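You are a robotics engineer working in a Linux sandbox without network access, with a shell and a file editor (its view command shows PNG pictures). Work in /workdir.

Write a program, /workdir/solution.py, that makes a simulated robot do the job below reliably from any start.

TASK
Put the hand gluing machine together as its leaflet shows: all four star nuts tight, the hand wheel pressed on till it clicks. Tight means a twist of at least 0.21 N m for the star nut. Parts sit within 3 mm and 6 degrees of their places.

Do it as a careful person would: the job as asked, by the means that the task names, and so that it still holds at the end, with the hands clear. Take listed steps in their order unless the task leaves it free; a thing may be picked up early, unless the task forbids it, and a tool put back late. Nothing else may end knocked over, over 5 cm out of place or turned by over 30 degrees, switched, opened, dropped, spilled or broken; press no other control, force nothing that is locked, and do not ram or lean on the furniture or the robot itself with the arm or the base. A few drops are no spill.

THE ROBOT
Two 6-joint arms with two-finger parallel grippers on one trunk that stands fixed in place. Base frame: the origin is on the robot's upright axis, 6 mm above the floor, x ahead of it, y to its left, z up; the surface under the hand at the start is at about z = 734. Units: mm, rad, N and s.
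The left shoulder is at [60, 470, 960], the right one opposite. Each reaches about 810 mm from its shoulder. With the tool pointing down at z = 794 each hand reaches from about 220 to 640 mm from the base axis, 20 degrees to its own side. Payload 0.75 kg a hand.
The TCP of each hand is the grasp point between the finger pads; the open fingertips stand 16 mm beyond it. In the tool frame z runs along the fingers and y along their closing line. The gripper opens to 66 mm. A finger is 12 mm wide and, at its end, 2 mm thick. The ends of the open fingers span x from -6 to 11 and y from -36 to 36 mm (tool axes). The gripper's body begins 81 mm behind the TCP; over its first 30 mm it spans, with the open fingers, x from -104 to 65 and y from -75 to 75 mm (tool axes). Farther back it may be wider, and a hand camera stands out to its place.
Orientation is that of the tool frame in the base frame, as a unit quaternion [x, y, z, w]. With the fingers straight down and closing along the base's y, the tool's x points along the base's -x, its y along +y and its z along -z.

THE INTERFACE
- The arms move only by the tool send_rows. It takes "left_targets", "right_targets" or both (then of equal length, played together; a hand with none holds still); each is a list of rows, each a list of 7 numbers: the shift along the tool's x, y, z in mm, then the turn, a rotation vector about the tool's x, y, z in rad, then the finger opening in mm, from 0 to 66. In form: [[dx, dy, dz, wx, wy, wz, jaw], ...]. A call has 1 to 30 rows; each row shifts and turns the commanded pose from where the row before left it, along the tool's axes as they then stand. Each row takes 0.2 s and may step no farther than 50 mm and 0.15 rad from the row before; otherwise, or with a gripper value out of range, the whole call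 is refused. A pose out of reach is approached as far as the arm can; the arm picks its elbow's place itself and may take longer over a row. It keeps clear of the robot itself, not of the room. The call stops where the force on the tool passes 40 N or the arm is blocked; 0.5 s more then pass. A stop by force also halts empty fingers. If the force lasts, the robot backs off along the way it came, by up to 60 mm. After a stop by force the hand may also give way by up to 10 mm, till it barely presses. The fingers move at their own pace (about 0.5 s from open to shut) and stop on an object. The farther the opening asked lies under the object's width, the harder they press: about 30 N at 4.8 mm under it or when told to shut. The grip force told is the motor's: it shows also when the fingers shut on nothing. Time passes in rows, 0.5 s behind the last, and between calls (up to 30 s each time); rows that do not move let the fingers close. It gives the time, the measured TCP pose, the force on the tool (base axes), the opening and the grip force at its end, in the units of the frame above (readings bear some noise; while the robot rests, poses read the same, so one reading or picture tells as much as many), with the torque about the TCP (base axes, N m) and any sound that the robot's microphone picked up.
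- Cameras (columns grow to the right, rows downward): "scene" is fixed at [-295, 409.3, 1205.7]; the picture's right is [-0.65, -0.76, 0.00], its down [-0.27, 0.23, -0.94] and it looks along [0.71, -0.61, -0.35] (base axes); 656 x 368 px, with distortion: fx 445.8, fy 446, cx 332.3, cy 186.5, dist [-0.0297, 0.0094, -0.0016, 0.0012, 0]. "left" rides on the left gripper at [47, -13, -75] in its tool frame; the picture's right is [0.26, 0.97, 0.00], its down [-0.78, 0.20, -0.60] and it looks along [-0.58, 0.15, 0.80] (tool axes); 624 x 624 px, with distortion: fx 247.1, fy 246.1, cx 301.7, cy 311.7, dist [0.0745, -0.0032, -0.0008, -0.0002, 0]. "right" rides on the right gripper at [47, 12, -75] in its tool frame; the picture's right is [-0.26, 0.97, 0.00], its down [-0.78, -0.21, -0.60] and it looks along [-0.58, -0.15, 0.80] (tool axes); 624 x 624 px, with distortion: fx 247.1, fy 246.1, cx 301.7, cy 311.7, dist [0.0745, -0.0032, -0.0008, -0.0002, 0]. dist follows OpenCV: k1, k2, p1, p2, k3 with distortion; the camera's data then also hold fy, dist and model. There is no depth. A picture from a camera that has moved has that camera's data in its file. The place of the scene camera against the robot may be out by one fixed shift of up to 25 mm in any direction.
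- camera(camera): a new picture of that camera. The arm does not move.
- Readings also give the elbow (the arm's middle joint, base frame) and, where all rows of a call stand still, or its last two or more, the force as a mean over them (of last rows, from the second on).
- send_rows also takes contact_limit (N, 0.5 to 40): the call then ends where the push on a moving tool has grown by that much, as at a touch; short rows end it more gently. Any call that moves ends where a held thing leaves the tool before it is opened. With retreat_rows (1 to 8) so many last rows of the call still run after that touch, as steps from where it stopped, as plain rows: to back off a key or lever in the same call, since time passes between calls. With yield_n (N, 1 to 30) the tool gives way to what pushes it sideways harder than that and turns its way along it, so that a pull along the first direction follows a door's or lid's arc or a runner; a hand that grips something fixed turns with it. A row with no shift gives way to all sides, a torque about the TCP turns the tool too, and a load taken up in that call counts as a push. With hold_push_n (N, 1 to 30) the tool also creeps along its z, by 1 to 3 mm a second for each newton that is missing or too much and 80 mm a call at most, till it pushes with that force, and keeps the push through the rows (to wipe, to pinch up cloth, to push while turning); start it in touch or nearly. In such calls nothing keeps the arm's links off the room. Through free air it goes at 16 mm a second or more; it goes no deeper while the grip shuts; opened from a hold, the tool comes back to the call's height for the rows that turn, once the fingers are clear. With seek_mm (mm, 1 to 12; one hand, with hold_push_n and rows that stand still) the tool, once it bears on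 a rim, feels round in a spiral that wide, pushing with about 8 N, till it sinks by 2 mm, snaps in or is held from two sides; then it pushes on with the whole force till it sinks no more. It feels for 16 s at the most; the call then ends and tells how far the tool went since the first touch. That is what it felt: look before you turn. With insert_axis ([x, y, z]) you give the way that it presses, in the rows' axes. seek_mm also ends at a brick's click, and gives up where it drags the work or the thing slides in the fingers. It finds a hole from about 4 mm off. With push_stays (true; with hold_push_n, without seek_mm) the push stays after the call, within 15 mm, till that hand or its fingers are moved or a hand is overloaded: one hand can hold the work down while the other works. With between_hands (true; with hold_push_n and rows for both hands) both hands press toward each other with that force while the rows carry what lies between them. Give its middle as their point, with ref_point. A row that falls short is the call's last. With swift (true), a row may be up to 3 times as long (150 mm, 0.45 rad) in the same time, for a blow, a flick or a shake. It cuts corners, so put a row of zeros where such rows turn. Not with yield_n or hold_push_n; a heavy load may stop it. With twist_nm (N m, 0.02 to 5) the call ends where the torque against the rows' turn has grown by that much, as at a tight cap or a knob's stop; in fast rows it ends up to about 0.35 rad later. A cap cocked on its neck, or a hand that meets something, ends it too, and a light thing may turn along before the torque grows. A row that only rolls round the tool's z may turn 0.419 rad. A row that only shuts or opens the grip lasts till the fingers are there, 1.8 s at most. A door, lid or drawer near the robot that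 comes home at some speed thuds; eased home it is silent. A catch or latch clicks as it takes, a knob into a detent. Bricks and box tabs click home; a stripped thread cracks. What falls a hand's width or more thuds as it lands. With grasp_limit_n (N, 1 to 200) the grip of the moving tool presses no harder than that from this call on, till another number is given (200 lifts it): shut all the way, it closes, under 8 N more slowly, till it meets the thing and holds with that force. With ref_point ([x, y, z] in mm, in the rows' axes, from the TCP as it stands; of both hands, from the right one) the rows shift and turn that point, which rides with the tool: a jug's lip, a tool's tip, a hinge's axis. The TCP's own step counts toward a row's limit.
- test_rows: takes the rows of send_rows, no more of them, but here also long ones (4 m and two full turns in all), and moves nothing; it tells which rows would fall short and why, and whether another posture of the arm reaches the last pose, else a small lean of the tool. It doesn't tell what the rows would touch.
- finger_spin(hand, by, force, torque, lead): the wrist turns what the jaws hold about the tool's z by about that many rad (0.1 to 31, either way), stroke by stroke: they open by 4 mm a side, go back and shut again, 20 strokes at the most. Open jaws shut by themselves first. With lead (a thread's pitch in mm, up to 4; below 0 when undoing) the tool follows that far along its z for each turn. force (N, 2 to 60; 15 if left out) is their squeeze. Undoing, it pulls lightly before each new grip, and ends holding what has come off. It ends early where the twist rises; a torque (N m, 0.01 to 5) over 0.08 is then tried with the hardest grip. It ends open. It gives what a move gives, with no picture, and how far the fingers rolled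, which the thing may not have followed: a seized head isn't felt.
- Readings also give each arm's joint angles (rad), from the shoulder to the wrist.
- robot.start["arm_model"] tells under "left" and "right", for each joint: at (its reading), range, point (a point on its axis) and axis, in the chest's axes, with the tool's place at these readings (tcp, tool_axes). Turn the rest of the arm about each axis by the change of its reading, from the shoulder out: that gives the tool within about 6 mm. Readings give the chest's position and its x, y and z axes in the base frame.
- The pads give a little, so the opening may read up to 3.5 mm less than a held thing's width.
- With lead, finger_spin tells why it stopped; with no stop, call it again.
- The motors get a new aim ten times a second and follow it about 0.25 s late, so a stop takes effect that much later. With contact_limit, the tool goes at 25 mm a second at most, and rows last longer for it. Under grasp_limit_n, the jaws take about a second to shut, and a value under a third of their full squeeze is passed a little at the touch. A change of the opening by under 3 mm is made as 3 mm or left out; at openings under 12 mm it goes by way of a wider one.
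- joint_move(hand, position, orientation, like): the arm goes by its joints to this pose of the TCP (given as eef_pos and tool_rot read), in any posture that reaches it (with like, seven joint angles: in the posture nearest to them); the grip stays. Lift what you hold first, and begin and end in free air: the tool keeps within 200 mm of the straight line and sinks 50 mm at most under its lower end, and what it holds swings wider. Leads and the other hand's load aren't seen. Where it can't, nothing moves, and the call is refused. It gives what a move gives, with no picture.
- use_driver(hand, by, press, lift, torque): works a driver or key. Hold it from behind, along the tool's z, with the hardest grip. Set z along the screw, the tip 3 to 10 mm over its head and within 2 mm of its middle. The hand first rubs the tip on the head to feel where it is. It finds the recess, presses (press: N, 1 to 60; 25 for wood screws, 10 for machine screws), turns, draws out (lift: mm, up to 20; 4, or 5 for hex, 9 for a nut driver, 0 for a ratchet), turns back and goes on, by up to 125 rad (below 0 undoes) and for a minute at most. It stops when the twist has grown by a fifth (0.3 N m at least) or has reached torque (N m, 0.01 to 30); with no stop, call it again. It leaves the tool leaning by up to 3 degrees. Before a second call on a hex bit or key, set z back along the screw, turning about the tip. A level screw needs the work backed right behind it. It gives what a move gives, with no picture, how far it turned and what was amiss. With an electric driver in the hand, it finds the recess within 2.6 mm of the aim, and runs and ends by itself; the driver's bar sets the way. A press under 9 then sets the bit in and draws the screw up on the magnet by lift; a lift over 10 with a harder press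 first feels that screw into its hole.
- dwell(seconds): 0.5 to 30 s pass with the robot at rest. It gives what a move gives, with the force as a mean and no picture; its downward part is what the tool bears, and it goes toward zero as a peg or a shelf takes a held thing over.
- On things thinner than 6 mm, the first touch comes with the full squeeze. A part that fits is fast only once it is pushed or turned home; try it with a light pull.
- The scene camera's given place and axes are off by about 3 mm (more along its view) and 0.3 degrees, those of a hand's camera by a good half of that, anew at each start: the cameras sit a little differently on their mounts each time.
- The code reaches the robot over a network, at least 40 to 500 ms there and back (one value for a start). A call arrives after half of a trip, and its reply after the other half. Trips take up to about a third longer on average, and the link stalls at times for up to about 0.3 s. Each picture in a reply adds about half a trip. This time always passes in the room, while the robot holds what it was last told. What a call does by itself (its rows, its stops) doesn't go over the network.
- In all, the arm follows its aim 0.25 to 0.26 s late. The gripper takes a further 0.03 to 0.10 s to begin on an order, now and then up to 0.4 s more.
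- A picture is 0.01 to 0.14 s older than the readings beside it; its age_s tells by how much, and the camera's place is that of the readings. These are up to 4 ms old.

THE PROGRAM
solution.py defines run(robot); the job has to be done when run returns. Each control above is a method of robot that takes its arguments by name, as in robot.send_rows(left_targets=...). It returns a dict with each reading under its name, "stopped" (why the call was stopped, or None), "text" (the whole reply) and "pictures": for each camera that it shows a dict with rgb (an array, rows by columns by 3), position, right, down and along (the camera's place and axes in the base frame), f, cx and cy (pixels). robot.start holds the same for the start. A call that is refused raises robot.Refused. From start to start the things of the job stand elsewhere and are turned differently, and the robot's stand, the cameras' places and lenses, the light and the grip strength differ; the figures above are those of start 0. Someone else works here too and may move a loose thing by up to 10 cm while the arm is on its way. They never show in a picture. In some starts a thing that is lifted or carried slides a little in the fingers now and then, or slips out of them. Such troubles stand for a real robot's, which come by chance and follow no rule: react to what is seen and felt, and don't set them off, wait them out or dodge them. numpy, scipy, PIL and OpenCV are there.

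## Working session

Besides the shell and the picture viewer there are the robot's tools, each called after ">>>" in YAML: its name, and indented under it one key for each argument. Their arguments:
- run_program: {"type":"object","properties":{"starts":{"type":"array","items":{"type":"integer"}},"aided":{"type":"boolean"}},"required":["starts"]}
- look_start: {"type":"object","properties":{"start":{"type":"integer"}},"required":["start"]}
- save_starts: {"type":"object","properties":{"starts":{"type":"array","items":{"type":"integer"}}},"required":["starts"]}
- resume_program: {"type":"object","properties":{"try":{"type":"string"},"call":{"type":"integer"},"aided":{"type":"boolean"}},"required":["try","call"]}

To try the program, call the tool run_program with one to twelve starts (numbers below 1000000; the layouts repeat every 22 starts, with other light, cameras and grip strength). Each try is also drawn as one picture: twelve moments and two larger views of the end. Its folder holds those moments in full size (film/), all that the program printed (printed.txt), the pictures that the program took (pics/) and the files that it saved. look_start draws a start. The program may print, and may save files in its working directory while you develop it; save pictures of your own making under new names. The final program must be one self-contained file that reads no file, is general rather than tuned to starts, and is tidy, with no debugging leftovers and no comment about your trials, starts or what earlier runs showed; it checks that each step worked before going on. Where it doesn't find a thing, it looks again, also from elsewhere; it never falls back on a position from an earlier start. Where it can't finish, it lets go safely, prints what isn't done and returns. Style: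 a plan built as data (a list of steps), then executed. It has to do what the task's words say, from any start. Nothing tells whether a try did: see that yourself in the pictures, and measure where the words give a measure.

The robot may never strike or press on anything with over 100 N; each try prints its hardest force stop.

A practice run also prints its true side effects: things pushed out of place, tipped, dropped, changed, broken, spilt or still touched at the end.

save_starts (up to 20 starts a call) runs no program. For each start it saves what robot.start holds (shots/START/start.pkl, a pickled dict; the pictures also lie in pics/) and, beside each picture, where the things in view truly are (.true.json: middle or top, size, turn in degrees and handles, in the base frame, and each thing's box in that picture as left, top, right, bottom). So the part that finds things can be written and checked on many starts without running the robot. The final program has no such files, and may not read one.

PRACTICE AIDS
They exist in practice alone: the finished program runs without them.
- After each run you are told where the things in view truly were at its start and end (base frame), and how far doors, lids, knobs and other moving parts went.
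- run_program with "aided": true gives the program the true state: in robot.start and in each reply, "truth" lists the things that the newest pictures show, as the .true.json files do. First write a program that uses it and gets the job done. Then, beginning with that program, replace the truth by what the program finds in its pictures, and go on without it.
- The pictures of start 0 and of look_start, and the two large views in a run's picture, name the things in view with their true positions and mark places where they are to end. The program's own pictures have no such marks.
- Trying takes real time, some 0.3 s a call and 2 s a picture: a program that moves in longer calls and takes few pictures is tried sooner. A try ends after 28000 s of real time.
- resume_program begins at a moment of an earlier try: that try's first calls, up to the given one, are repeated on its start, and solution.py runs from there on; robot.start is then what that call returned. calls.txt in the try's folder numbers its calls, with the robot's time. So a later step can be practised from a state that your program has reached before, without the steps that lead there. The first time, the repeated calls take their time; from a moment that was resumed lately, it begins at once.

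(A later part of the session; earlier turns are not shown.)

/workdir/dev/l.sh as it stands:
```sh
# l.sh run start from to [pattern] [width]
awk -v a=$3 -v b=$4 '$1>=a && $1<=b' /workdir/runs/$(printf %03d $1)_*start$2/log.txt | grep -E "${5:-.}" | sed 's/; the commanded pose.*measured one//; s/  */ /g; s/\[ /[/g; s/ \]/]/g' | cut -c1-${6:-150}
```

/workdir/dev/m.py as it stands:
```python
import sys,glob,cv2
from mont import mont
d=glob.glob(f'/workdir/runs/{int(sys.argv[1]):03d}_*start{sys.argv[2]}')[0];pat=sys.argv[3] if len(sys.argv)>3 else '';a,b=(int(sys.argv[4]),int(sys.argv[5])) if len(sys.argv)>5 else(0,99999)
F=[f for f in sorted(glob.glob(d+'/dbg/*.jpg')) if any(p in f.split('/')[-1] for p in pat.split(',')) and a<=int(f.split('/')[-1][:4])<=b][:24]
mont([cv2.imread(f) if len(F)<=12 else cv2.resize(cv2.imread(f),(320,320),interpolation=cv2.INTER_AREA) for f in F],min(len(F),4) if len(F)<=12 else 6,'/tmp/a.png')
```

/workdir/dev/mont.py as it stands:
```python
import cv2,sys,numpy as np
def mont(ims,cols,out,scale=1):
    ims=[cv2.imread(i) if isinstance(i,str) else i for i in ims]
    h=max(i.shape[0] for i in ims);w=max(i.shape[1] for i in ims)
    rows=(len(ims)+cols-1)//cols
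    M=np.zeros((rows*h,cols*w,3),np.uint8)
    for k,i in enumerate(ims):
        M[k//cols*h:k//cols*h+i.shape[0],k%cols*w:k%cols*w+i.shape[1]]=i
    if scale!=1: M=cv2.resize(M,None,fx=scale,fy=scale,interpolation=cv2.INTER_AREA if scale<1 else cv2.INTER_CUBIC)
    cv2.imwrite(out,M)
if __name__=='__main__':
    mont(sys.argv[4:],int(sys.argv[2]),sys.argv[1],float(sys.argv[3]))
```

View /tmp/a.png

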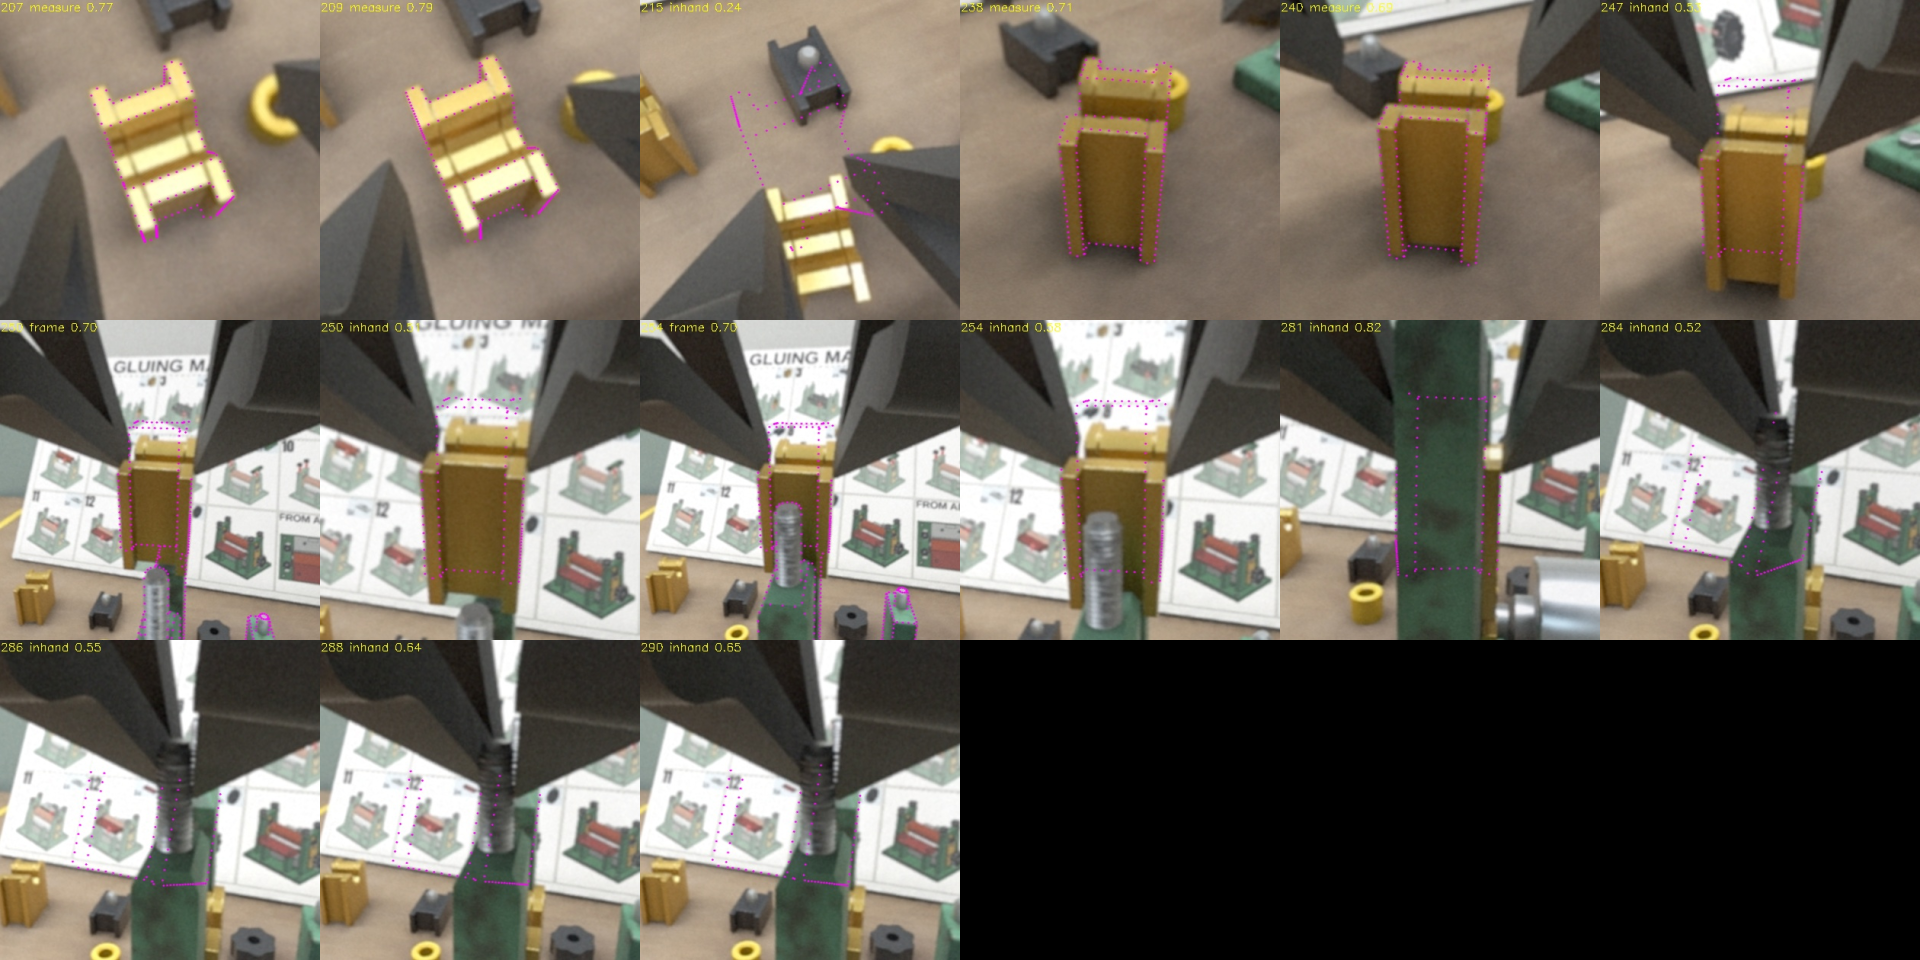

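```bash
cd /workdir/dev && for s in 4 5 6 7 8 9 10; do echo "== $s"; ./l.sh 22 $s 0 9999 "TROUBLE|STOP|in hand" 120 | awk '/in hand/{s=$0; gsub(/[\[\]]/," "); if (sqrt($4^2+$6^2)>3 || $8^2>16 || $10<0.55) print s; next} !/torque grew/ && !/was stopped/{print}' | sed 's/stopped in //' | uniq | head -24; done
```

```text
== 4
 55 TROUBLE the bearing block is not where it was
 393 in hand [-0.3 -0. 2.7 -0.4 5. 0.3] 0.63
 417 TROUBLE the rubber spring stuck on its way in
 480 in hand [-3. -0.2 -1.3 -1.4 -0.9 -0.1] 0.77
 480 TROUBLE there is no place to set the rubber spring down
 482 TROUBLE there is no place to set the rubber spring down
 484 TROUBLE there is no place to set the rubber spring down
 493 STOP row 1 (right hand): the force on the tool passed its limit at 54 N (the readings are from after the
 720 STOP row 1 (right hand): the held thing left the tool [-1.5, -1.2, -1.9] 0.0 [510.5 -128.1 924.5]
 798 TROUBLE the star nut is not where it was
 852 STOP row 5 (right hand): the held thing left the tool [-0.1, -0.9, 0.4] 0.0 [513.9 -142.6 948.1]
 997 TROUBLE the star nut was not found
1032 TROUBLE the star nut stuck on its way in
1060 TROUBLE the star nut was missed by the fingers
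1066 TROUBLE there is no free way for the arm
1067 TROUBLE there is no free way for the arm
== 5
 103 in hand [1.3 -0.1 4.4 -0.2 0.3 -0.2] 0.72
 130 in hand [-1.1 0.3 3.2 -0.9 -3.6 0.1] 0.86
 332 in hand [1.4 0.2 -3.2 -0.6 0.8 0.8] 0.80
 358 in hand [-0.4 0.2 9.2 0. -19.4 1.7] 0.80
 448 in hand [-0.9 -0.1 0.9 -0.1 6.8 0.] 0.65
 505 STOP row 6 (right hand): the held thing left the tool [-3.9, -5.6, -0.8] 0.0 [398.3 -16.7 888.2]
 574 TROUBLE no way was found to move the part
 575 TROUBLE no way was found to move the part
 576 TROUBLE no way was found to move the part
 577 TROUBLE no way was found to move the part
 578 TROUBLE no way was found to move the part
 579 TROUBLE no way was found to move the part
 580 TROUBLE no way was found to move the part
 581 TROUBLE no way was found to move the part
== 6
 225 TROUBLE the bearing block stuck on its way in
 228 STOP row 6 (left hand): the force on the tool passed its limit at 40 N (the readings are from after the 
 230 in hand [2.7 0.2 2. -0.7 7.8 0.1] 0.85
 304 TROUBLE the bearing block is not where it was
 436 TROUBLE the pressure pad is not where it was
 544 TROUBLE there is no free way for the arm
 578 TROUBLE the pressure pad is not where it was
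 621 TROUBLE the pressure pad is not where it was
 758 TROUBLE the pressure pad was not found
 814 TROUBLE the pressure pad is not where it was
 925 TROUBLE the pressure pad is not where it was
1023 TROUBLE the pressure pad is not where it was
== 7
 453 in hand [-2.6 0.2 1.6 0. -0.8 0.] 0.68
 860 TROUBLE the star nut is not where it was
1036 in hand [-0.1 -0. -0.7 0.4 5. -0.2] 0.72
== 8
 328 STOP row 10 (right hand): the held thing left the tool [-0.9, -1.1, -0.8] 0.0 [321.5 -166.5 804.6]
 366 TROUBLE the pressure pad is not where it was
== 9
 250 TROUBLE the bearing block stuck on its way in
 464 in hand [-2.7 -0.5 4.4 -0.1 -1.6 -0.] 0.68
 506 in hand [-0.8 -0.3 -0.2 0. 4.9 0.] 0.64
1076 TROUBLE the hand wheel stuck on its way in
1078 in hand [-0.6 -0.1 -1.2 -22.8 11.3 12.3] 0.72
1122 TROUBLE the hand wheel stuck on its way in
1124 in hand [7.5 -0.9 -1.7 -12.2 -0. -6.2] 0.31
1127 in hand [0. -0. -0.4 0.1 0.3 0.1] 0.22
1133 TROUBLE the hand wheel is not where it was
1186 STOP row 1 (right hand): the force on the tool passed its limit at 40 N (the readings are from after the
1187 STOP row 4 (right hand): the force on the tool passed its limit at 44 N (the readings are from after the
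1188 STOP row 4 (right hand): the force on the tool passed its limit at 44 N (the readings are from after the
1189 STOP row 4 (right hand): the force on the tool passed its limit at 46 N (the readings are from after the
1190 TROUBLE the hand wheel did not click
1192 in hand [-3.7 -0.4 -6.5 -14.5 17.9 11.2] 0.27
1192 TROUBLE there is no place to set the hand wheel down
1194 in hand [5.8 2.1 -5.4 6.2 -0.4 -23.1] 0.34
1194 TROUBLE there is no place to set the hand wheel down
1196 in hand [1. -0.1 -0.9 -0.3 2.9 0.1] 0.35
1196 TROUBLE there is no place to set the hand wheel down
1198 in hand [-0.3 -0.9 -1.4 7.9 -7.2 -28.2] 0.35
1198 TROUBLE there is no place to set the hand wheel down
== 10
 101 in hand [-0.6 0.1 3.2 0.2 -0.3 0.] 0.74
 148 in hand [-0.7 0.3 3.4 0. -3. 0.2] 0.81
 225 STOP row 16 (right hand): the held thing left the tool [-1.8, -1.6, -1.8] 0.0 [290.8 -527.1 944.]
 335 in hand [-0.9 0.2 9.7 0. 10.6 0.2] 0.76
 504 in hand [0.7 0.2 10.2 -0. -0.2 0.5] 0.82
 653 TROUBLE no way was found to move the part
```

```bash
cd /workdir/dev && rm -f /tmp/a.png; python m.py 22 4 inhand,seat,measure 385 500; ./l.sh 22 4 380 420 "MOVE|gripped|hand|insert|TROUBLE" 110; ./l.sh 22 4 460 500 . 110| grep -v settle
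```

```text
 380 insert aim 16.4 at 16.6 [0.6 -0.2 16.6 0. -0. -0.1]
 381 insert aim 11.5 at 11.6 [0.6 -0.6 11.6 -0.1 0.1 -0.1]
 384 MOVE rubber spring on the left pad right cost 3.6 drop 0.0 [0. 3.5 25. -23.5 -23.5 -87.8] t 650.0
 391 gripped 14.6 18 [-0.3 0.8 -0.3 -0.1 0.1 0.1]
 393 in hand [-0.3 -0. 2.7 -0.4 5. 0.3] 0.63
 396 in hand [0.3 -0.7 -0.7 0.2 0.5 -0.1] 0.69
 400 in hand [0.4 -0.2 -0.2 0.1 0.8 -0.1] 0.67
 407 insert aim 4.8 at 7.2 [2.6 1.2 7.1 -0.2 -0.3 0.2]
 408 insert aim 0.2 at 7.4 [2.9 0.2 7.4 -0.5 -0.5 0.2]
 409 insert aim 0.4 at 7.3 [3.4 -0.1 7.3 -0.5 -0.5 0.2]
 410 insert aim 0.3 at 7.3 [2.6 0.5 7.3 -0.5 -0.5 0.3]
 411 insert aim 0.3 at 7.1 [3.6 -0.9 7.1 -0.5 -0.7 0.4]
 412 insert aim 0.1 at 7.1 [3.4 -0.6 7.1 -0.4 -0.6 0.4]
 413 insert aim 0.1 at 6.9 [2.6 0. 6.9 -0.4 -0.7 0.6]
 414 insert aim -0.1 at 7.3 [5.1 -2. 7.3 -0.5 -0.9 0.6]
 415 insert aim 0.3 at 7.0 [1.9 0.7 7. -0.5 -0.9 0.6]
 416 insert aim -0.0 at 7.0 [3.4 -1.5 7. -0.4 -1. 0.7]
 417 insert aim 0.0 at 7.2 [3.7 -1.6 7.2 -0.5 -0.8 0.2]
 417 TROUBLE the rubber spring stuck on its way in
 419 in hand [0.4 1.8 -0.7 -6.5 2.6 -2.1] 0.70
 460 > 3 [-0.2 0.2 1. 4.6 -3.3 10.9] F [0.2 0.8 2.5] w 26.5 
 463 > 14 [1.8 -2.2 -1.9 -4.2 3.1 -0.4] F [5.5 4. 0.] w 65.6 
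 464 > 6 [-0.9 1.5 3.3 6.3 -4.2 2.] F [-0.2 1.3 3.4] w 65.6 
 466 > 14 [1.8 -0.5 -0.3 -5.8 -5. -6.] F [-6.8 -9.7 -2.7] w 65.6 
 467 > 6 [-0.5 0. -1. -1.1 4.9 0.6] F [0.3 -0.9 1.6] w 65.6 
 468 frame [-0.3 0.1 0.1 0. -0.1 -0.] 0.73
 468 frame [-0.2 0.2 0.2 0. -0.1 -0.1] 0.70
 468 frame [-0.1 0.2 0.4 0. -0.1 -0.] 0.70
 468 SEAT rubber spring [0.5 0.1 0.5 -0.3 0.2 0.] 0.85
 468 SNAP
 468 MOVE rubber spring None right cost 12.6 drop 0 rough [-19.7 3.4 21.9 -12.5 -10.1 -101.9] t 767.4
 469 > 21 [-0.1 0.9 -0.4 3.2 0.7 -7.] F [-9.7 -6.3 -2.9] w 65.6 
 470 > 13 [-0.2 0.6 1.8 -1.6 1.2 3.6] F [2. 0.9 3.1] w 65.6 
 471 measure rubber spring [-0.2 0.2 0. 0. -0.2 -0.8] 0.87
 472 > 4 [-1.2 -1. -2.7 -6.5 6.8 8.] F [-4.2 -3. 1.9] w 65.6 
 473 measure rubber spring [0.1 0.3 -0.7 0.1 -0.2 -1.1] 0.88
 474 > 1 [1.1 1.1 -1. 4.3 -7.4 -2.1] F [-10.2 -5.2 0.7] w 65.6 
 475 > 1 [0.7 0.3 1.7 0.4 -1.2 -5.3] F [-10.6 -5.9 1.8] w 65.6 
 476 > 4 [-0.5 -0.8 1.5 -1.2 1.3 -4.2] F [1.3 1.4 1.2] w 65.6 
 477 > 1 [0.5 0.3 0.1 3.7 -2.1 3.1] F [2.6 0.5 2.] w 65.6 
 478 gripped 15.0 60.0 [-0.5 -0.2 0.1 0.1 -0.4 -0.1]
 479 > 6 [0.1 0.1 -1.3 4. -1. -0.2] F [5.2 2.4 -2.2] w 15.0 
 480 WIDE 0.74 0.77
 480 in hand [-3. -0.2 -1.3 -1.4 -0.9 -0.1] 0.77
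 480 TROUBLE there is no place to set the rubber spring down
 481 > 6 [-0.9 -0.6 -2.4 -3.1 3.7 -0.2] F [0.1 -0.9 -3.9] w 15.0 
 482 WIDE 0.76 0.78
 482 in hand [-0. -0. 0.1 0. -0. -0.] 0.76
 482 TROUBLE there is no place to set the rubber spring down
 483 > 6 [0.6 1. 2.5 4.1 -4.7 5.2] F [7.1 4.1 -2.] w 15.0 
 484 WIDE 0.78 0.79
 484 in hand [-0. -0. 0.1 0. 0. -0.] 0.78
 484 TROUBLE there is no place to set the rubber spring down
 485 > 6 [0.1 -0.7 2.7 -2.2 -1.3 -2.4] F [11.3 7.1 0.2] w 15.0 
 486 WIDE 0.79 0.81
 486 in hand [-0.1 -0. 0.1 0. 0.1 -0.] 0.79
 487 > 11 [-0.9 -1.3 -2.1 -6.1 2.8 3.3] F [4.5 4.7 1.5] w 15.0 
 488 > 13 [-0.2 2.8 1.4 5.4 -4.1 2.3] F [0.6 1.1 2.6] w 15.0 
 489 in hand [0.1 0.1 -0.2 0. -0.5 -0.] 0.77
 490 > 5 [0. 0.7 0.3 0.7 -1.9 0.1] F [-0.3 -0.8 2.2] w 15.0 
 491 > 3 [-0. -0.3 -0.2 2. 2.9 1.] F [0.5 1. 2.4] w 15.0 
 492 > 2 [0.2 0. 2.4 0.5 -1.3 2.4] F [-6.5 -6.2 12.5] w 15.0 
 493 STOP stopped in row 1 (right hand): the force on the tool passed its limit at 54 N (the readings are from
 493 TROUBLE the right arm was stopped: stopped in row 1 (right hand): the force on the tool passed its limit 
 494 > 6 [-1.2 1.7 -5.3 5.8 -1.9 -6.5] F [0.6 2.2 -3.9] w 29.2 ['stops so far: 1, the hardest at 54 N']
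 494 SNAP
 494 MOVE rubber spring on the right pad right cost 2.5 drop 0.0 [0. -5.4 22.2 7.9 7.9 -89.8] t 814.3
 496 > 10 [-1.9 -5. -4.8 -25.7 5.4 2.6] F [-4.5 -4.2 0.9] w 36.0 ['stops so far: 1, the hardest at 54 N']
 497 > 3 [-0.5 -0.5 0.2 -2.1 3.8 2.3] F [0.9 1.2 2.9] w 36.0 ['stops so far: 1, the hardest at 54 N']
 498 measure rubber spring [-2.1 -0.4 0.9 0. -0.1 0.] 0.87
 499 > 4 [0.5 -0.2 0.5 6.4 0.7 1.7] F [0.7 1.1 2.4] w 36.0 ['stops so far: 1, the hardest at 54 N']
 500 measure rubber spring [-0.2 0. 0.6 0.1 -0.1 0.3] 0.89
```

View /tmp/a.png

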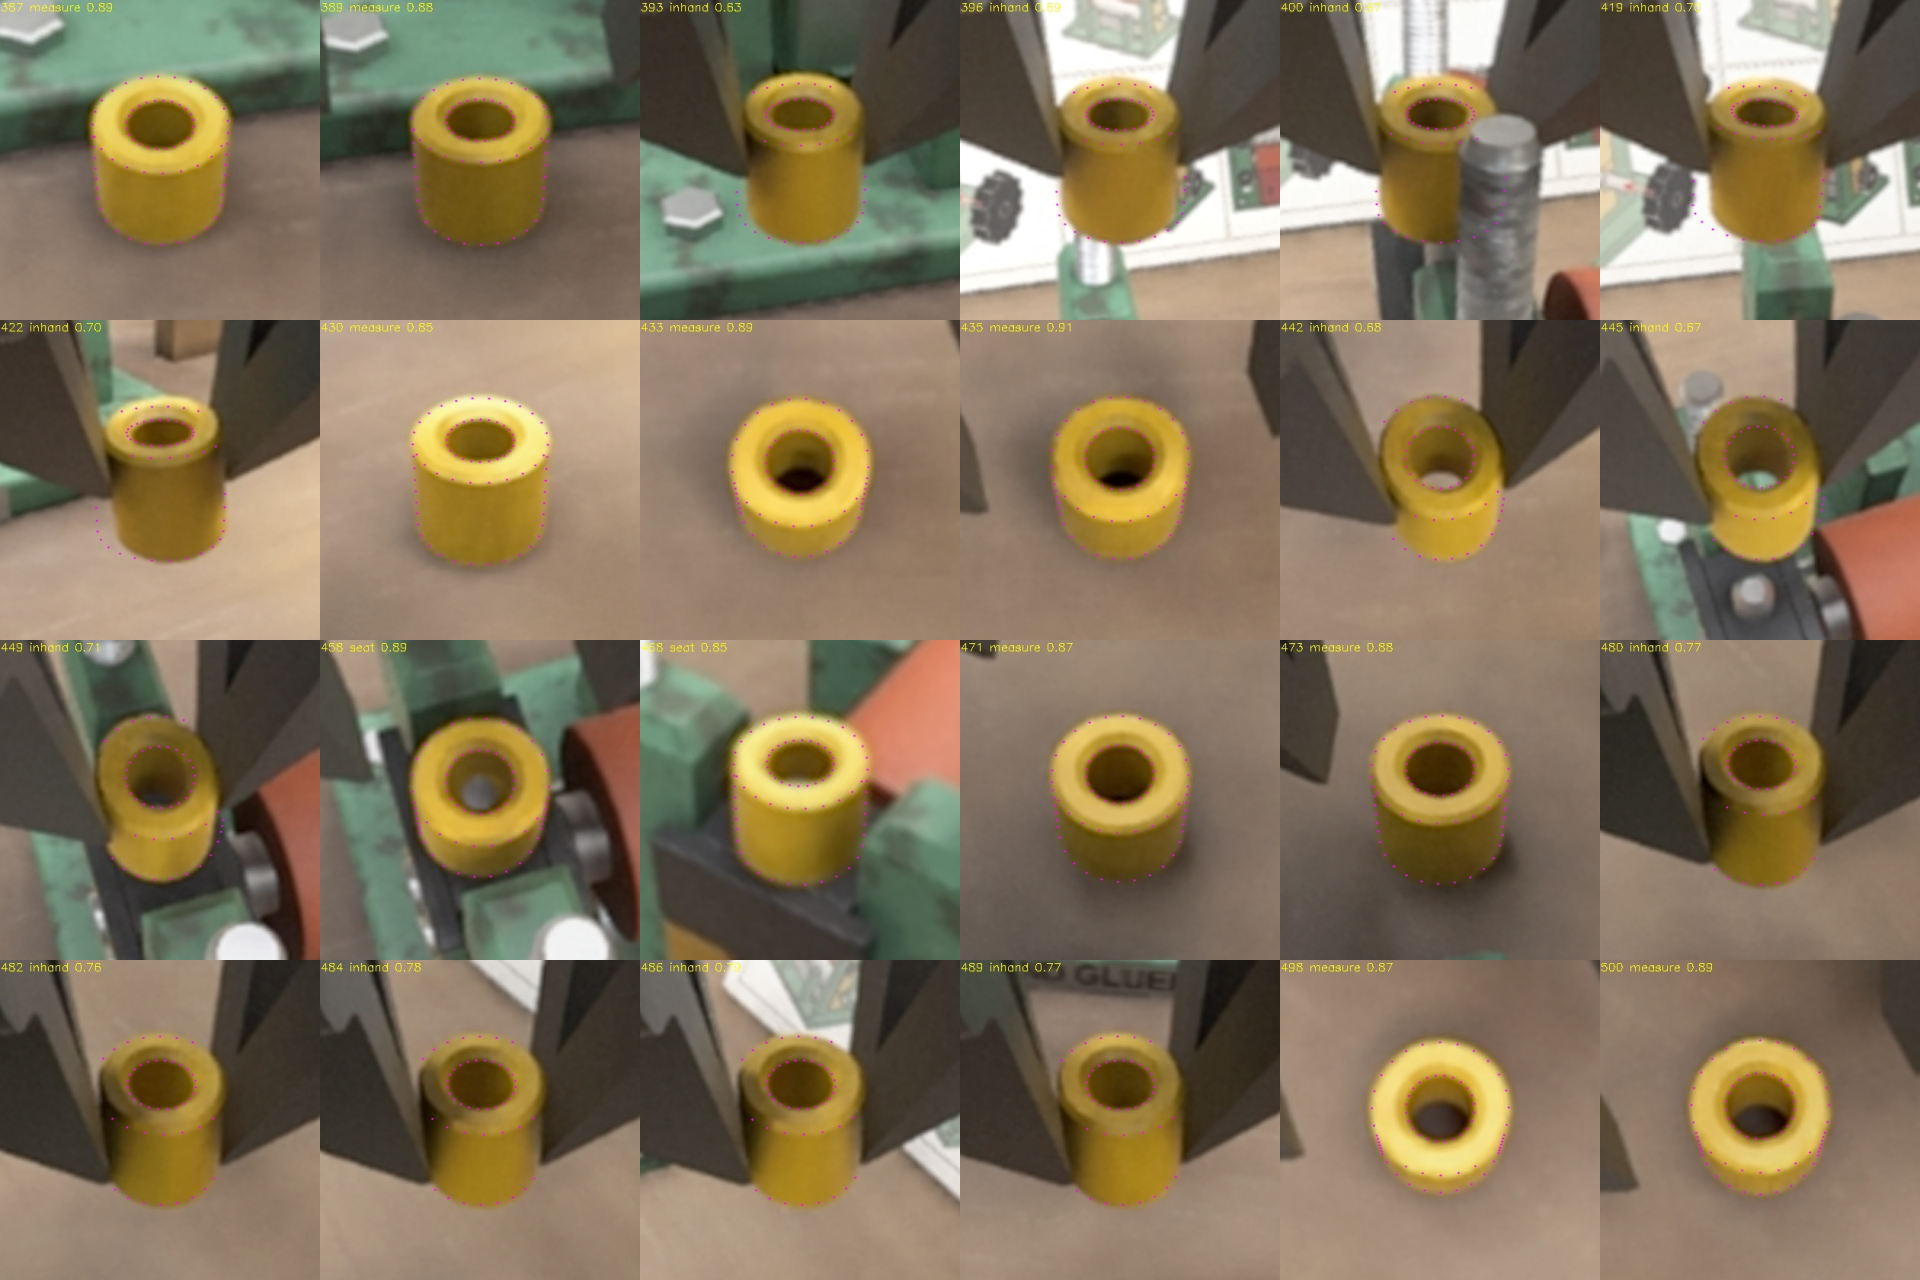

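```bash
cd /workdir/dev && rm -f /tmp/a.png; python m.py 22 4 inhand,seat,measure 590 1070; ./l.sh 22 4 575 1070 "MOVE|gripped|hand|insert|TROUBLE|turn|sweep|tight|STOP" 110 | head -70;
```

```text
 575 in hand [-0.1 -0.1 0.2 0.2 -0.3 -0.1] 0.80
 582 insert aim 21.7 at 21.9 [-0.5 -1.1 21.9 -0.2 0.1 -0.]
 583 insert aim 5.9 at 5.1 [0.5 -0.3 5.1 -0.1 0. -0.]
 584 insert aim -2.5 at -0.3 [0.5 -0. -0.3 -0. -0. 0.]
 588 MOVE bridge bar None left cost 5.2 drop 0 [-28.5 0. 15.8 46.6 -0. -173.9] t 907.1
 598 gripped 21.4 22 [-0.6 0.5 0.4 -0. 0. 0.]
 600 in hand [-0.4 0.2 0.8 0.1 -0.4 -0.9] 0.81
 603 in hand [-0.1 0.1 0.2 -0.1 0.4 -0.2] 0.85
 610 MOVE bridge bar on the right studs right cost 1.3 drop 0.0 [3.5 0. 16.5 0. 0. 0.] t 951.6
 617 gripped 21.4 22 [-0.6 0.3 0.7 -0. 0.1 -0.1]
 619 in hand [-0.6 -0.2 0.5 0.4 -0.3 -0.1] 0.81
 623 in hand [0.1 0.1 -0.5 -0.1 0.4 0.1] 0.80
 627 in hand [-0. -0. 0.2 -0.1 -0. 0.] 0.78
 628 insert aim 20.1 at 20.1 [-0.4 -0.3 20.1 0.2 0. 0.]
 629 insert aim 4.1 at 4.5 [0. 0.2 4.5 -0.1 -0.3 0.3]
 630 insert aim -2.5 at -0.4 [-0.2 0. -0.4 0.2 -0.2 -0.]
 633 MOVE star nut tight on the rear left stud right cost 1.6 drop 0.0 [0. 0. 25. 0. 0. 90.] t 1030.1
 640 gripped 28.2 29 [-0.1 0.6 -0.3 -0.1 0. 0.1]
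 642 in hand [-0.2 -0. -0.5 -0.1 -0.1 0.2] 0.84
 645 in hand [0. 0. -0. -0.1 -0.2 0.2] 0.79
 649 in hand [0.1 0. -0.1 -0. 0.2 0.1] 0.82
 650 insert aim 12.4 at 9.9 [0.3 0.2 9.9 -0.2 -0. 0.]
 651 insert aim 6.1 at 7.7 [0.2 -0.1 7.7 0.2 -0.1 0.1]
 651 sweep 9 16
 652 turn done 3.4 h 7.2 [-0.01, 0.06, 0.06] 27.9
 659 turn done 8.5 h 6.1 [-0.07, 0.09, 0.11] 27.9
 666 turn done 13.7 h 6.6 [-0.05, 0.08, 0.04] 27.9
 673 turn done 18.8 h 4.4 [-0.1, 0.06, 0.04] 27.9
 682 turn done 24.0 h 3.4 [0.11, -0.03, 0.03] 27.9
 692 turn done 29.2 h 2.1 [0.12, -0.17, 0.04] 27.9
 700 turn done 34.3 h 1.5 [-0.06, 0.2, 0.05] 27.9
 707 STOP stopped in row 4 (right hand): the torque grew by the amount asked [-3.2, -2.0, -0.2] 28.2 [511.2 -1
 709 tighten 0.04 twist 0.22 lag 34 h 1.6
 710 tighten 0.07 twist 0.40 lag 45 h 1.6
 711 tighten 0.11 twist 0.42 lag 47 h 1.9
 712 tighten 0.14 twist 0.39 lag 49 h 1.9
 713 tighten 0.18 twist 0.31 lag 40 h 1.9
 714 tighten 0.21 twist 0.05 lag 28 h 2.6
 715 tighten 0.25 twist 0.07 lag 23 h 2.7
 716 tighten 0.28 twist 0.03 lag 26 h 5.3
 717 tighten 0.32 twist 0.17 lag 36 h 5.4
 718 tighten 0.35 twist 0.22 lag 38 h 5.3
 719 tighten 0.39 twist 0.20 lag 46 h 5.3
 720 STOP stopped in row 1 (right hand): the held thing left the tool [-1.5, -1.2, -1.9] 0.0 [510.5 -128.1 924
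 720 TROUBLE the right arm was stopped: stopped in row 1 (right hand): the held thing left the tool
 795 MOVE star nut tight on the rear left stud right cost 3.9 drop 0.0 [0. 0. 18.5 -0. -0. -90.] t 1433.1
 798 TROUBLE the star nut is not where it was
 841 MOVE star nut tight on the rear left stud right cost 4.4 drop 0.0 [0. 0. 25. 0. 0. 90.] t 1516.7
 851 gripped 28.2 29 [-1.3 -0.9 -0.4 0.2 -0.2 -0.1]
 852 STOP stopped in row 5 (right hand): the held thing left the tool [-0.1, -0.9, 0.4] 0.0 [513.9 -142.6 948.
 852 TROUBLE the right arm was stopped: stopped in row 5 (right hand): the held thing left the tool
 997 TROUBLE the star nut was not found
 998 MOVE star nut tight on the rear left stud right cost 1.7 drop 0.0 [0. 0. 25. 0. 0. 90.] t 1902.8
1007 gripped 28.6 29 [-0.8 0.2 -0.1 -0.1 -0.4 -0.1]
1009 in hand [0.1 -0.1 0.2 -0.1 0.3 0.1] 0.81
1012 in hand [0.2 0. -0.2 -0.1 0.2 0.1] 0.79
1016 in hand [0.1 0.1 -0.1 -0.1 0.1 0.1] 0.81
1023 insert aim 9.9 at 17.7 [0.7 1.1 17.7 0.5 -0.6 -0.3]
1024 insert aim 10.7 at 18.1 [0.9 3.5 18.1 0.6 -0.6 -0.4]
1025 insert aim 11.1 at 18.1 [-1.6 2.3 18.1 0.8 -0.7 -0.1]
1026 insert aim 11.1 at 17.9 [0.5 4.7 17.9 0.7 -0.7 -0.2]
1027 insert aim 10.9 at 17.9 [-1.1 3.7 17.9 0.6 -0.7 -0.1]
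1028 insert aim 10.9 at 17.8 [-1.6 3.2 17.8 0.8 -0.5 -0.1]
1029 insert aim 10.8 at 17.9 [0.2 6.3 17.9 0.8 -0.9 -0.1]
1030 insert aim 10.9 at 18.2 [-4.2 2.9 18.2 0.9 -0.7 -0.]
1031 insert aim 11.2 at 18.0 [-0.4 5.4 18. 0.7 -0.6 -0.1]
1032 insert aim 11.0 at 18.1 [-0.5 5.3 18.1 0.9 -0.8 -0.1]
1032 TROUBLE the star nut stuck on its way in
1034 in hand [0.2 -0.1 0.1 -0.1 0.7 -0.3] 0.83
1038 in hand [0.1 0. -0.3 0.1 -0.1 -0.3] 0.89
```

View /tmp/a.png

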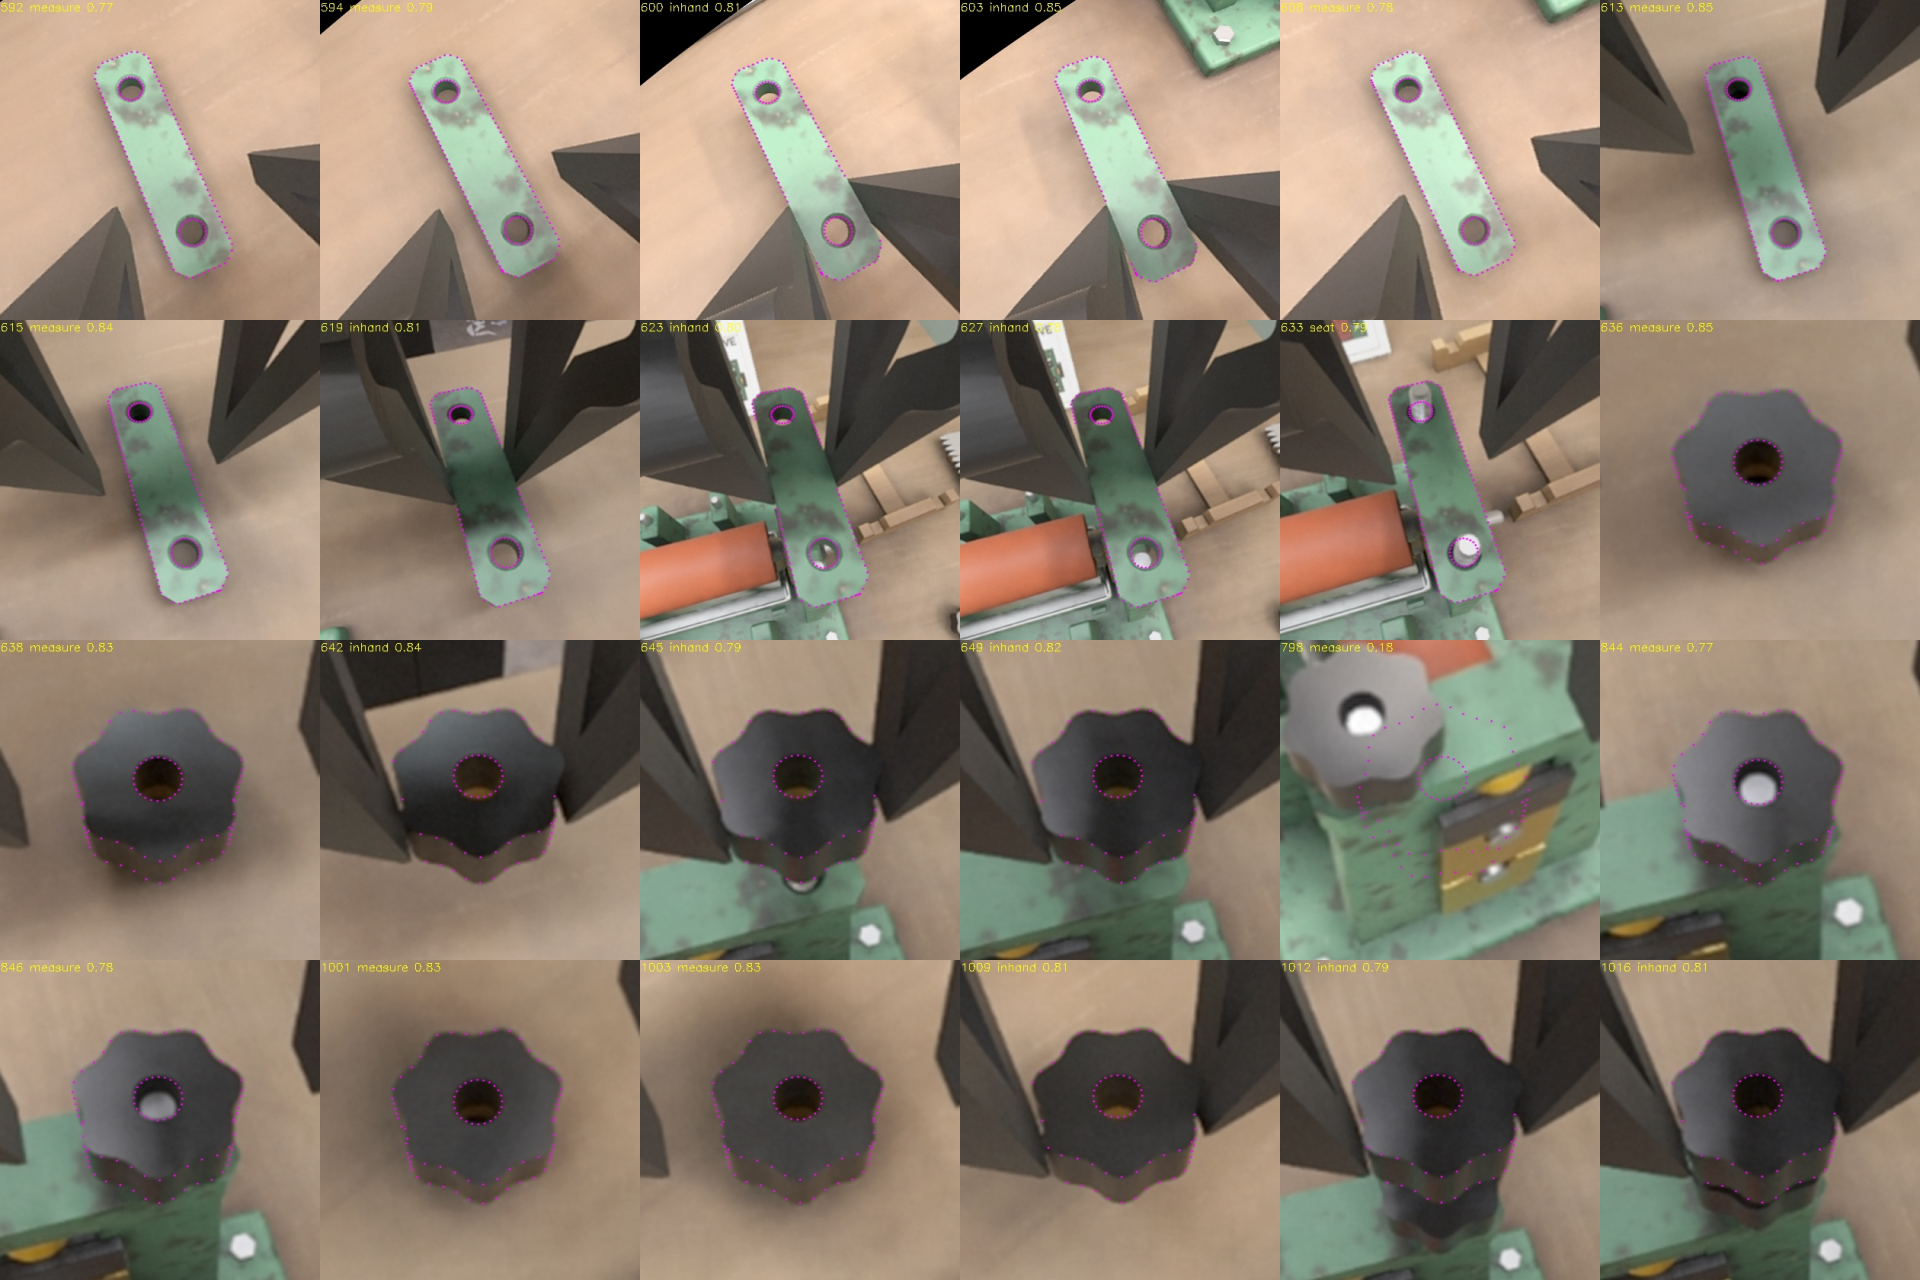

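```bash
cd /workdir/dev && for s in 7 8 9 10; do ./l.sh 22 $s 0 9999 "MOVE star nut t|tighten|turn done" 200 | awk '/MOVE/{printf "\n%s %s %s%s%s| ",$1,$11,$19" ",$20" ",$21} /turn done/{r=$9; n=$4} /tighten/{if($3=="0.04")printf "(%s %s h%s) ",n,r,$9; printf "%s ",$5}'; done; echo; ./l.sh 22 6 185 232 "MOVE|gripped|hand|insert|TROUBLE|frame|STOP" 110;  ./l.sh 22 9 210 252 "MOVE|gripped|hand|insert|TROUBLE|frame|STOP" 110; rm -f /tmp/a.png; python m.py 22 6 inhand,frame 185 232
```

```text
541 right 0. 0. 90.]| (36.1 0.05] h3.8) 0.28 0.32 0.32 0.45 0.38 0.44 0.41 0.45 0.43 0.40 0.28 0.23 0.28 0.16 0.13 (38.7 -0.04] h1.8) 0.36 0.45 0.54 0.57 
649 right 0. 0. 90.]| (34.3 0.03] h0.5) 0.13 0.30 0.36 0.39 0.45 0.48 0.57 
744 right -7.9 7.9 89.8]| (35.9 0.03] h0.2) -0.05 0.27 0.33 0.41 0.43 0.49 0.50 
857 right 0. 0. 90.]| 
876 right 23.5 23.5 -87.8]| (34.3 0.09] h0.8) 0.27 0.43 0.47 0.49 
581 right 0. 0. 90.]| (39.5 0.04] h1.5) 0.19 0.23 0.30 0.33 0.34 0.41 0.43 0.38 0.43 0.42 0.39 0.17 0.01 0.06 0.05 (39.8 0.07] h-1.5) 0.38 0.35 0.31 0.23 0.20 0.17 0.16 0.10 0.09 0.15 0.22 0.38 0.43 0.52 0.54 
706 right -7.9 7.9 89.8]| (34.3 0.05] h1.6) 0.01 0.37 0.45 0.51 0.56 
787 right -15.7 15.7 89.]| (37.5 0.21] h1.3) 0.33 0.40 0.33 0.30 0.47 0.36 0.50 0.49 
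873 right -15.7 15.7 89.]| (37.5 0.09] h0.7) 0.28 0.31 0.36 0.35 0.38 0.44 0.42 0.50 0.49 
635 right 0. 0. 90.]| (34.3 0.07] h1.1) 0.09 0.31 0.39 0.37 0.52 0.50 
719 right -0. -0. -90.]| (38.0 0.08] h0.6) 0.04 0.33 0.37 0.42 0.42 0.49 0.50 
813 right -7.9 7.9 89.8]| (35.9 0.04] h0.8) 0.10 0.23 0.29 0.35 0.40 0.44 0.52 0.46 
898 right -15.7 15.7 89.]| (35.9 0.04] h0.5) 0.20 0.34 0.36 0.39 0.49 0.50 
705 right 7.9 7.9 -89.8]| (34.3 0.05] h1.7) 0.12 0.33 0.34 0.39 0.48 0.38 0.42 0.41 0.35 0.36 0.29 0.29 0.24 0.24 0.34 (37.8 -0.38] h2.7) 0.49 0.54 
807 right 0. 0. 90.]| (35.9 0.01] h0.5) -0.05 0.27 0.30 0.34 0.40 0.43 0.55 0.58 
890 right -0. -0. -90.]| (33.2 0.02] h2.3) 0.07 0.38 0.50 0.51 
978 right -0. -0. -90.]| (33.2 0.0] h0.9) 0.22 0.36 0.40 0.45 0.54 0.55 
 185 insert aim -2.5 at 1.3 [-0.6 2.6 1.3 -0.2 -0. -0.2]
 188 frame [-0.1 -0.1 0.8 0.1 -0.1 -0.] 0.75
 189 MOVE bearing block high in the left slot left cost 4.9 drop 6.666666666666667 [-17.1 0. 27.3 61.6 -0. -16
 197 gripped 22.8 22.8 [0.5 0. -0.7 -0.1 -0.1 0.4]
 199 in hand [0.1 0.4 -0.4 0.2 0. -0.5] 0.81
 202 in hand [-0. -0. 0. 0.1 -0.1 0.] 0.81
 202 frame [0.2 -0.6 -0.3 -0.1 0. -0.1] 0.76
 206 in hand [-0.1 -0.1 -0.3 0.1 -0.3 0.] 0.81
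 206 frame [-0.3 0.3 -0.1 0. -0. -0.] 0.78
 211 insert aim 73.3 at 73.6 [-1.2 1.8 73.6 0.5 0.4 0.4]
 212 insert aim 57.6 at 50.4 [-0.5 0. 50.4 0.4 -0.1 -0.5]
 213 insert aim 34.4 at 41.0 [0.1 -0.6 41. -0.2 0. 0.]
 214 insert aim 34.0 at 38.9 [0. -0.5 38.9 -0.4 0.1 0.1]
 215 insert aim 31.9 at 38.5 [0.1 -0.6 38.5 -0.1 0.1 0.3]
 216 insert aim 31.5 at 38.2 [0.5 -0.8 38.2 0.1 0. 0.2]
 217 insert aim 31.2 at 33.6 [-0.9 0.5 33.6 0. 0.2 -0.1]
 218 insert aim 26.6 at 32.9 [-0.4 0.2 32.9 -0.3 -0.4 -0.3]
 219 insert aim 25.9 at 32.2 [0.4 -0.6 32.2 0.2 -0.1 0.3]
 220 insert aim 25.2 at 27.4 [0.1 0.2 27.4 -0.3 0.2 -0.1]
 221 insert aim 20.4 at 26.2 [0.3 0.1 26.2 -0.3 -0. -0.1]
 222 insert aim 19.2 at 25.7 [0.3 -0.4 25.7 -0.5 -0.1 0.3]
 223 insert aim 18.7 at 24.2 [0.5 -0.9 24.2 -0. 0.2 0.3]
 224 insert aim 17.2 at 19.0 [-0.5 0.2 19. -0.4 -0.2 -0.6]
 225 insert aim 4.2 at 18.6 [-0.1 -0.1 18.6 -0.9 -0.6 -0.]
 225 TROUBLE the bearing block stuck on its way in
 227 in hand [-0.1 0.1 0.1 -0.1 -0.3 0.1] 0.79
 228 STOP stopped in row 6 (left hand): the force on the tool passed its limit at 40 N (the readings are from 
 228 TROUBLE the left arm was stopped: stopped in row 6 (left hand): the force on the tool passed its limit at
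 230 in hand [2.7 0.2 2. -0.7 7.8 0.1] 0.85
 214 MOVE bearing block high in the left slot right cost 1.2 drop 6.666666666666667 [3.5 0. 31.5 0. 0. 0.] t 3
 221 gripped 23.0 22.8 [0.9 -0. -0.3 -0. -0. -0.1]
 223 in hand [-0.6 -0.8 -0.1 -0. 0.9 -0.2] 0.64
 226 in hand [-0. 0.3 -0.3 0.1 -1.4 -0.1] 0.75
 226 frame [0.2 0.2 -0.2 -0.1 0.1 -0.1] 0.72
 230 in hand [0.2 0.1 -0.1 -0.1 0.1 0.] 0.67
 230 frame [-0.4 -0.3 0.1 0. 0. 0.] 0.71
 237 insert aim 70.1 at 71.2 [0.2 -0.3 71.2 0.1 -0.1 0.1]
 238 insert aim 55.2 at 61.2 [0.8 0.3 61.2 0.3 -0.3 -0.]
 239 insert aim 54.2 at 59.7 [0.9 0.4 59.7 0.3 -0.2 -0.1]
 240 insert aim 52.7 at 59.3 [1. 0.4 59.3 0.4 -0.1 0.]
 241 insert aim 52.3 at 57.8 [1.2 0.2 57.8 0.5 0.1 0.2]
 242 insert aim 50.8 at 55.4 [1.2 0.5 55.4 0.4 -0.2 -0.3]
 243 insert aim 48.4 at 51.8 [0.5 -0.4 51.8 0.5 -0.1 -0.2]
 244 insert aim 44.8 at 46.8 [0.3 -0.4 46.8 0.9 -0.3 0.1]
 245 insert aim 39.8 at 46.1 [0.9 -0.4 46.1 1. -0.4 0.1]
 246 insert aim 39.1 at 45.0 [0.9 0.6 45. 0.1 0.4 0.1]
 247 insert aim 38.0 at 41.1 [0.4 -0. 41.1 0.6 -0.4 -0.1]
 248 insert aim 34.1 at 39.8 [0.1 -0.2 39.8 0.6 -0.3 -0.1]
 249 insert aim 32.8 at 38.4 [1.1 0.3 38.4 0.4 0.1 0.1]
 250 insert aim 31.4 at 37.1 [0.7 0.3 37.1 0.1 0. 0.]
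 250 TROUBLE the bearing block stuck on its way in
 252 in hand [0.6 -0.1 0.1 0.2 1.7 0.2] 0.72
```

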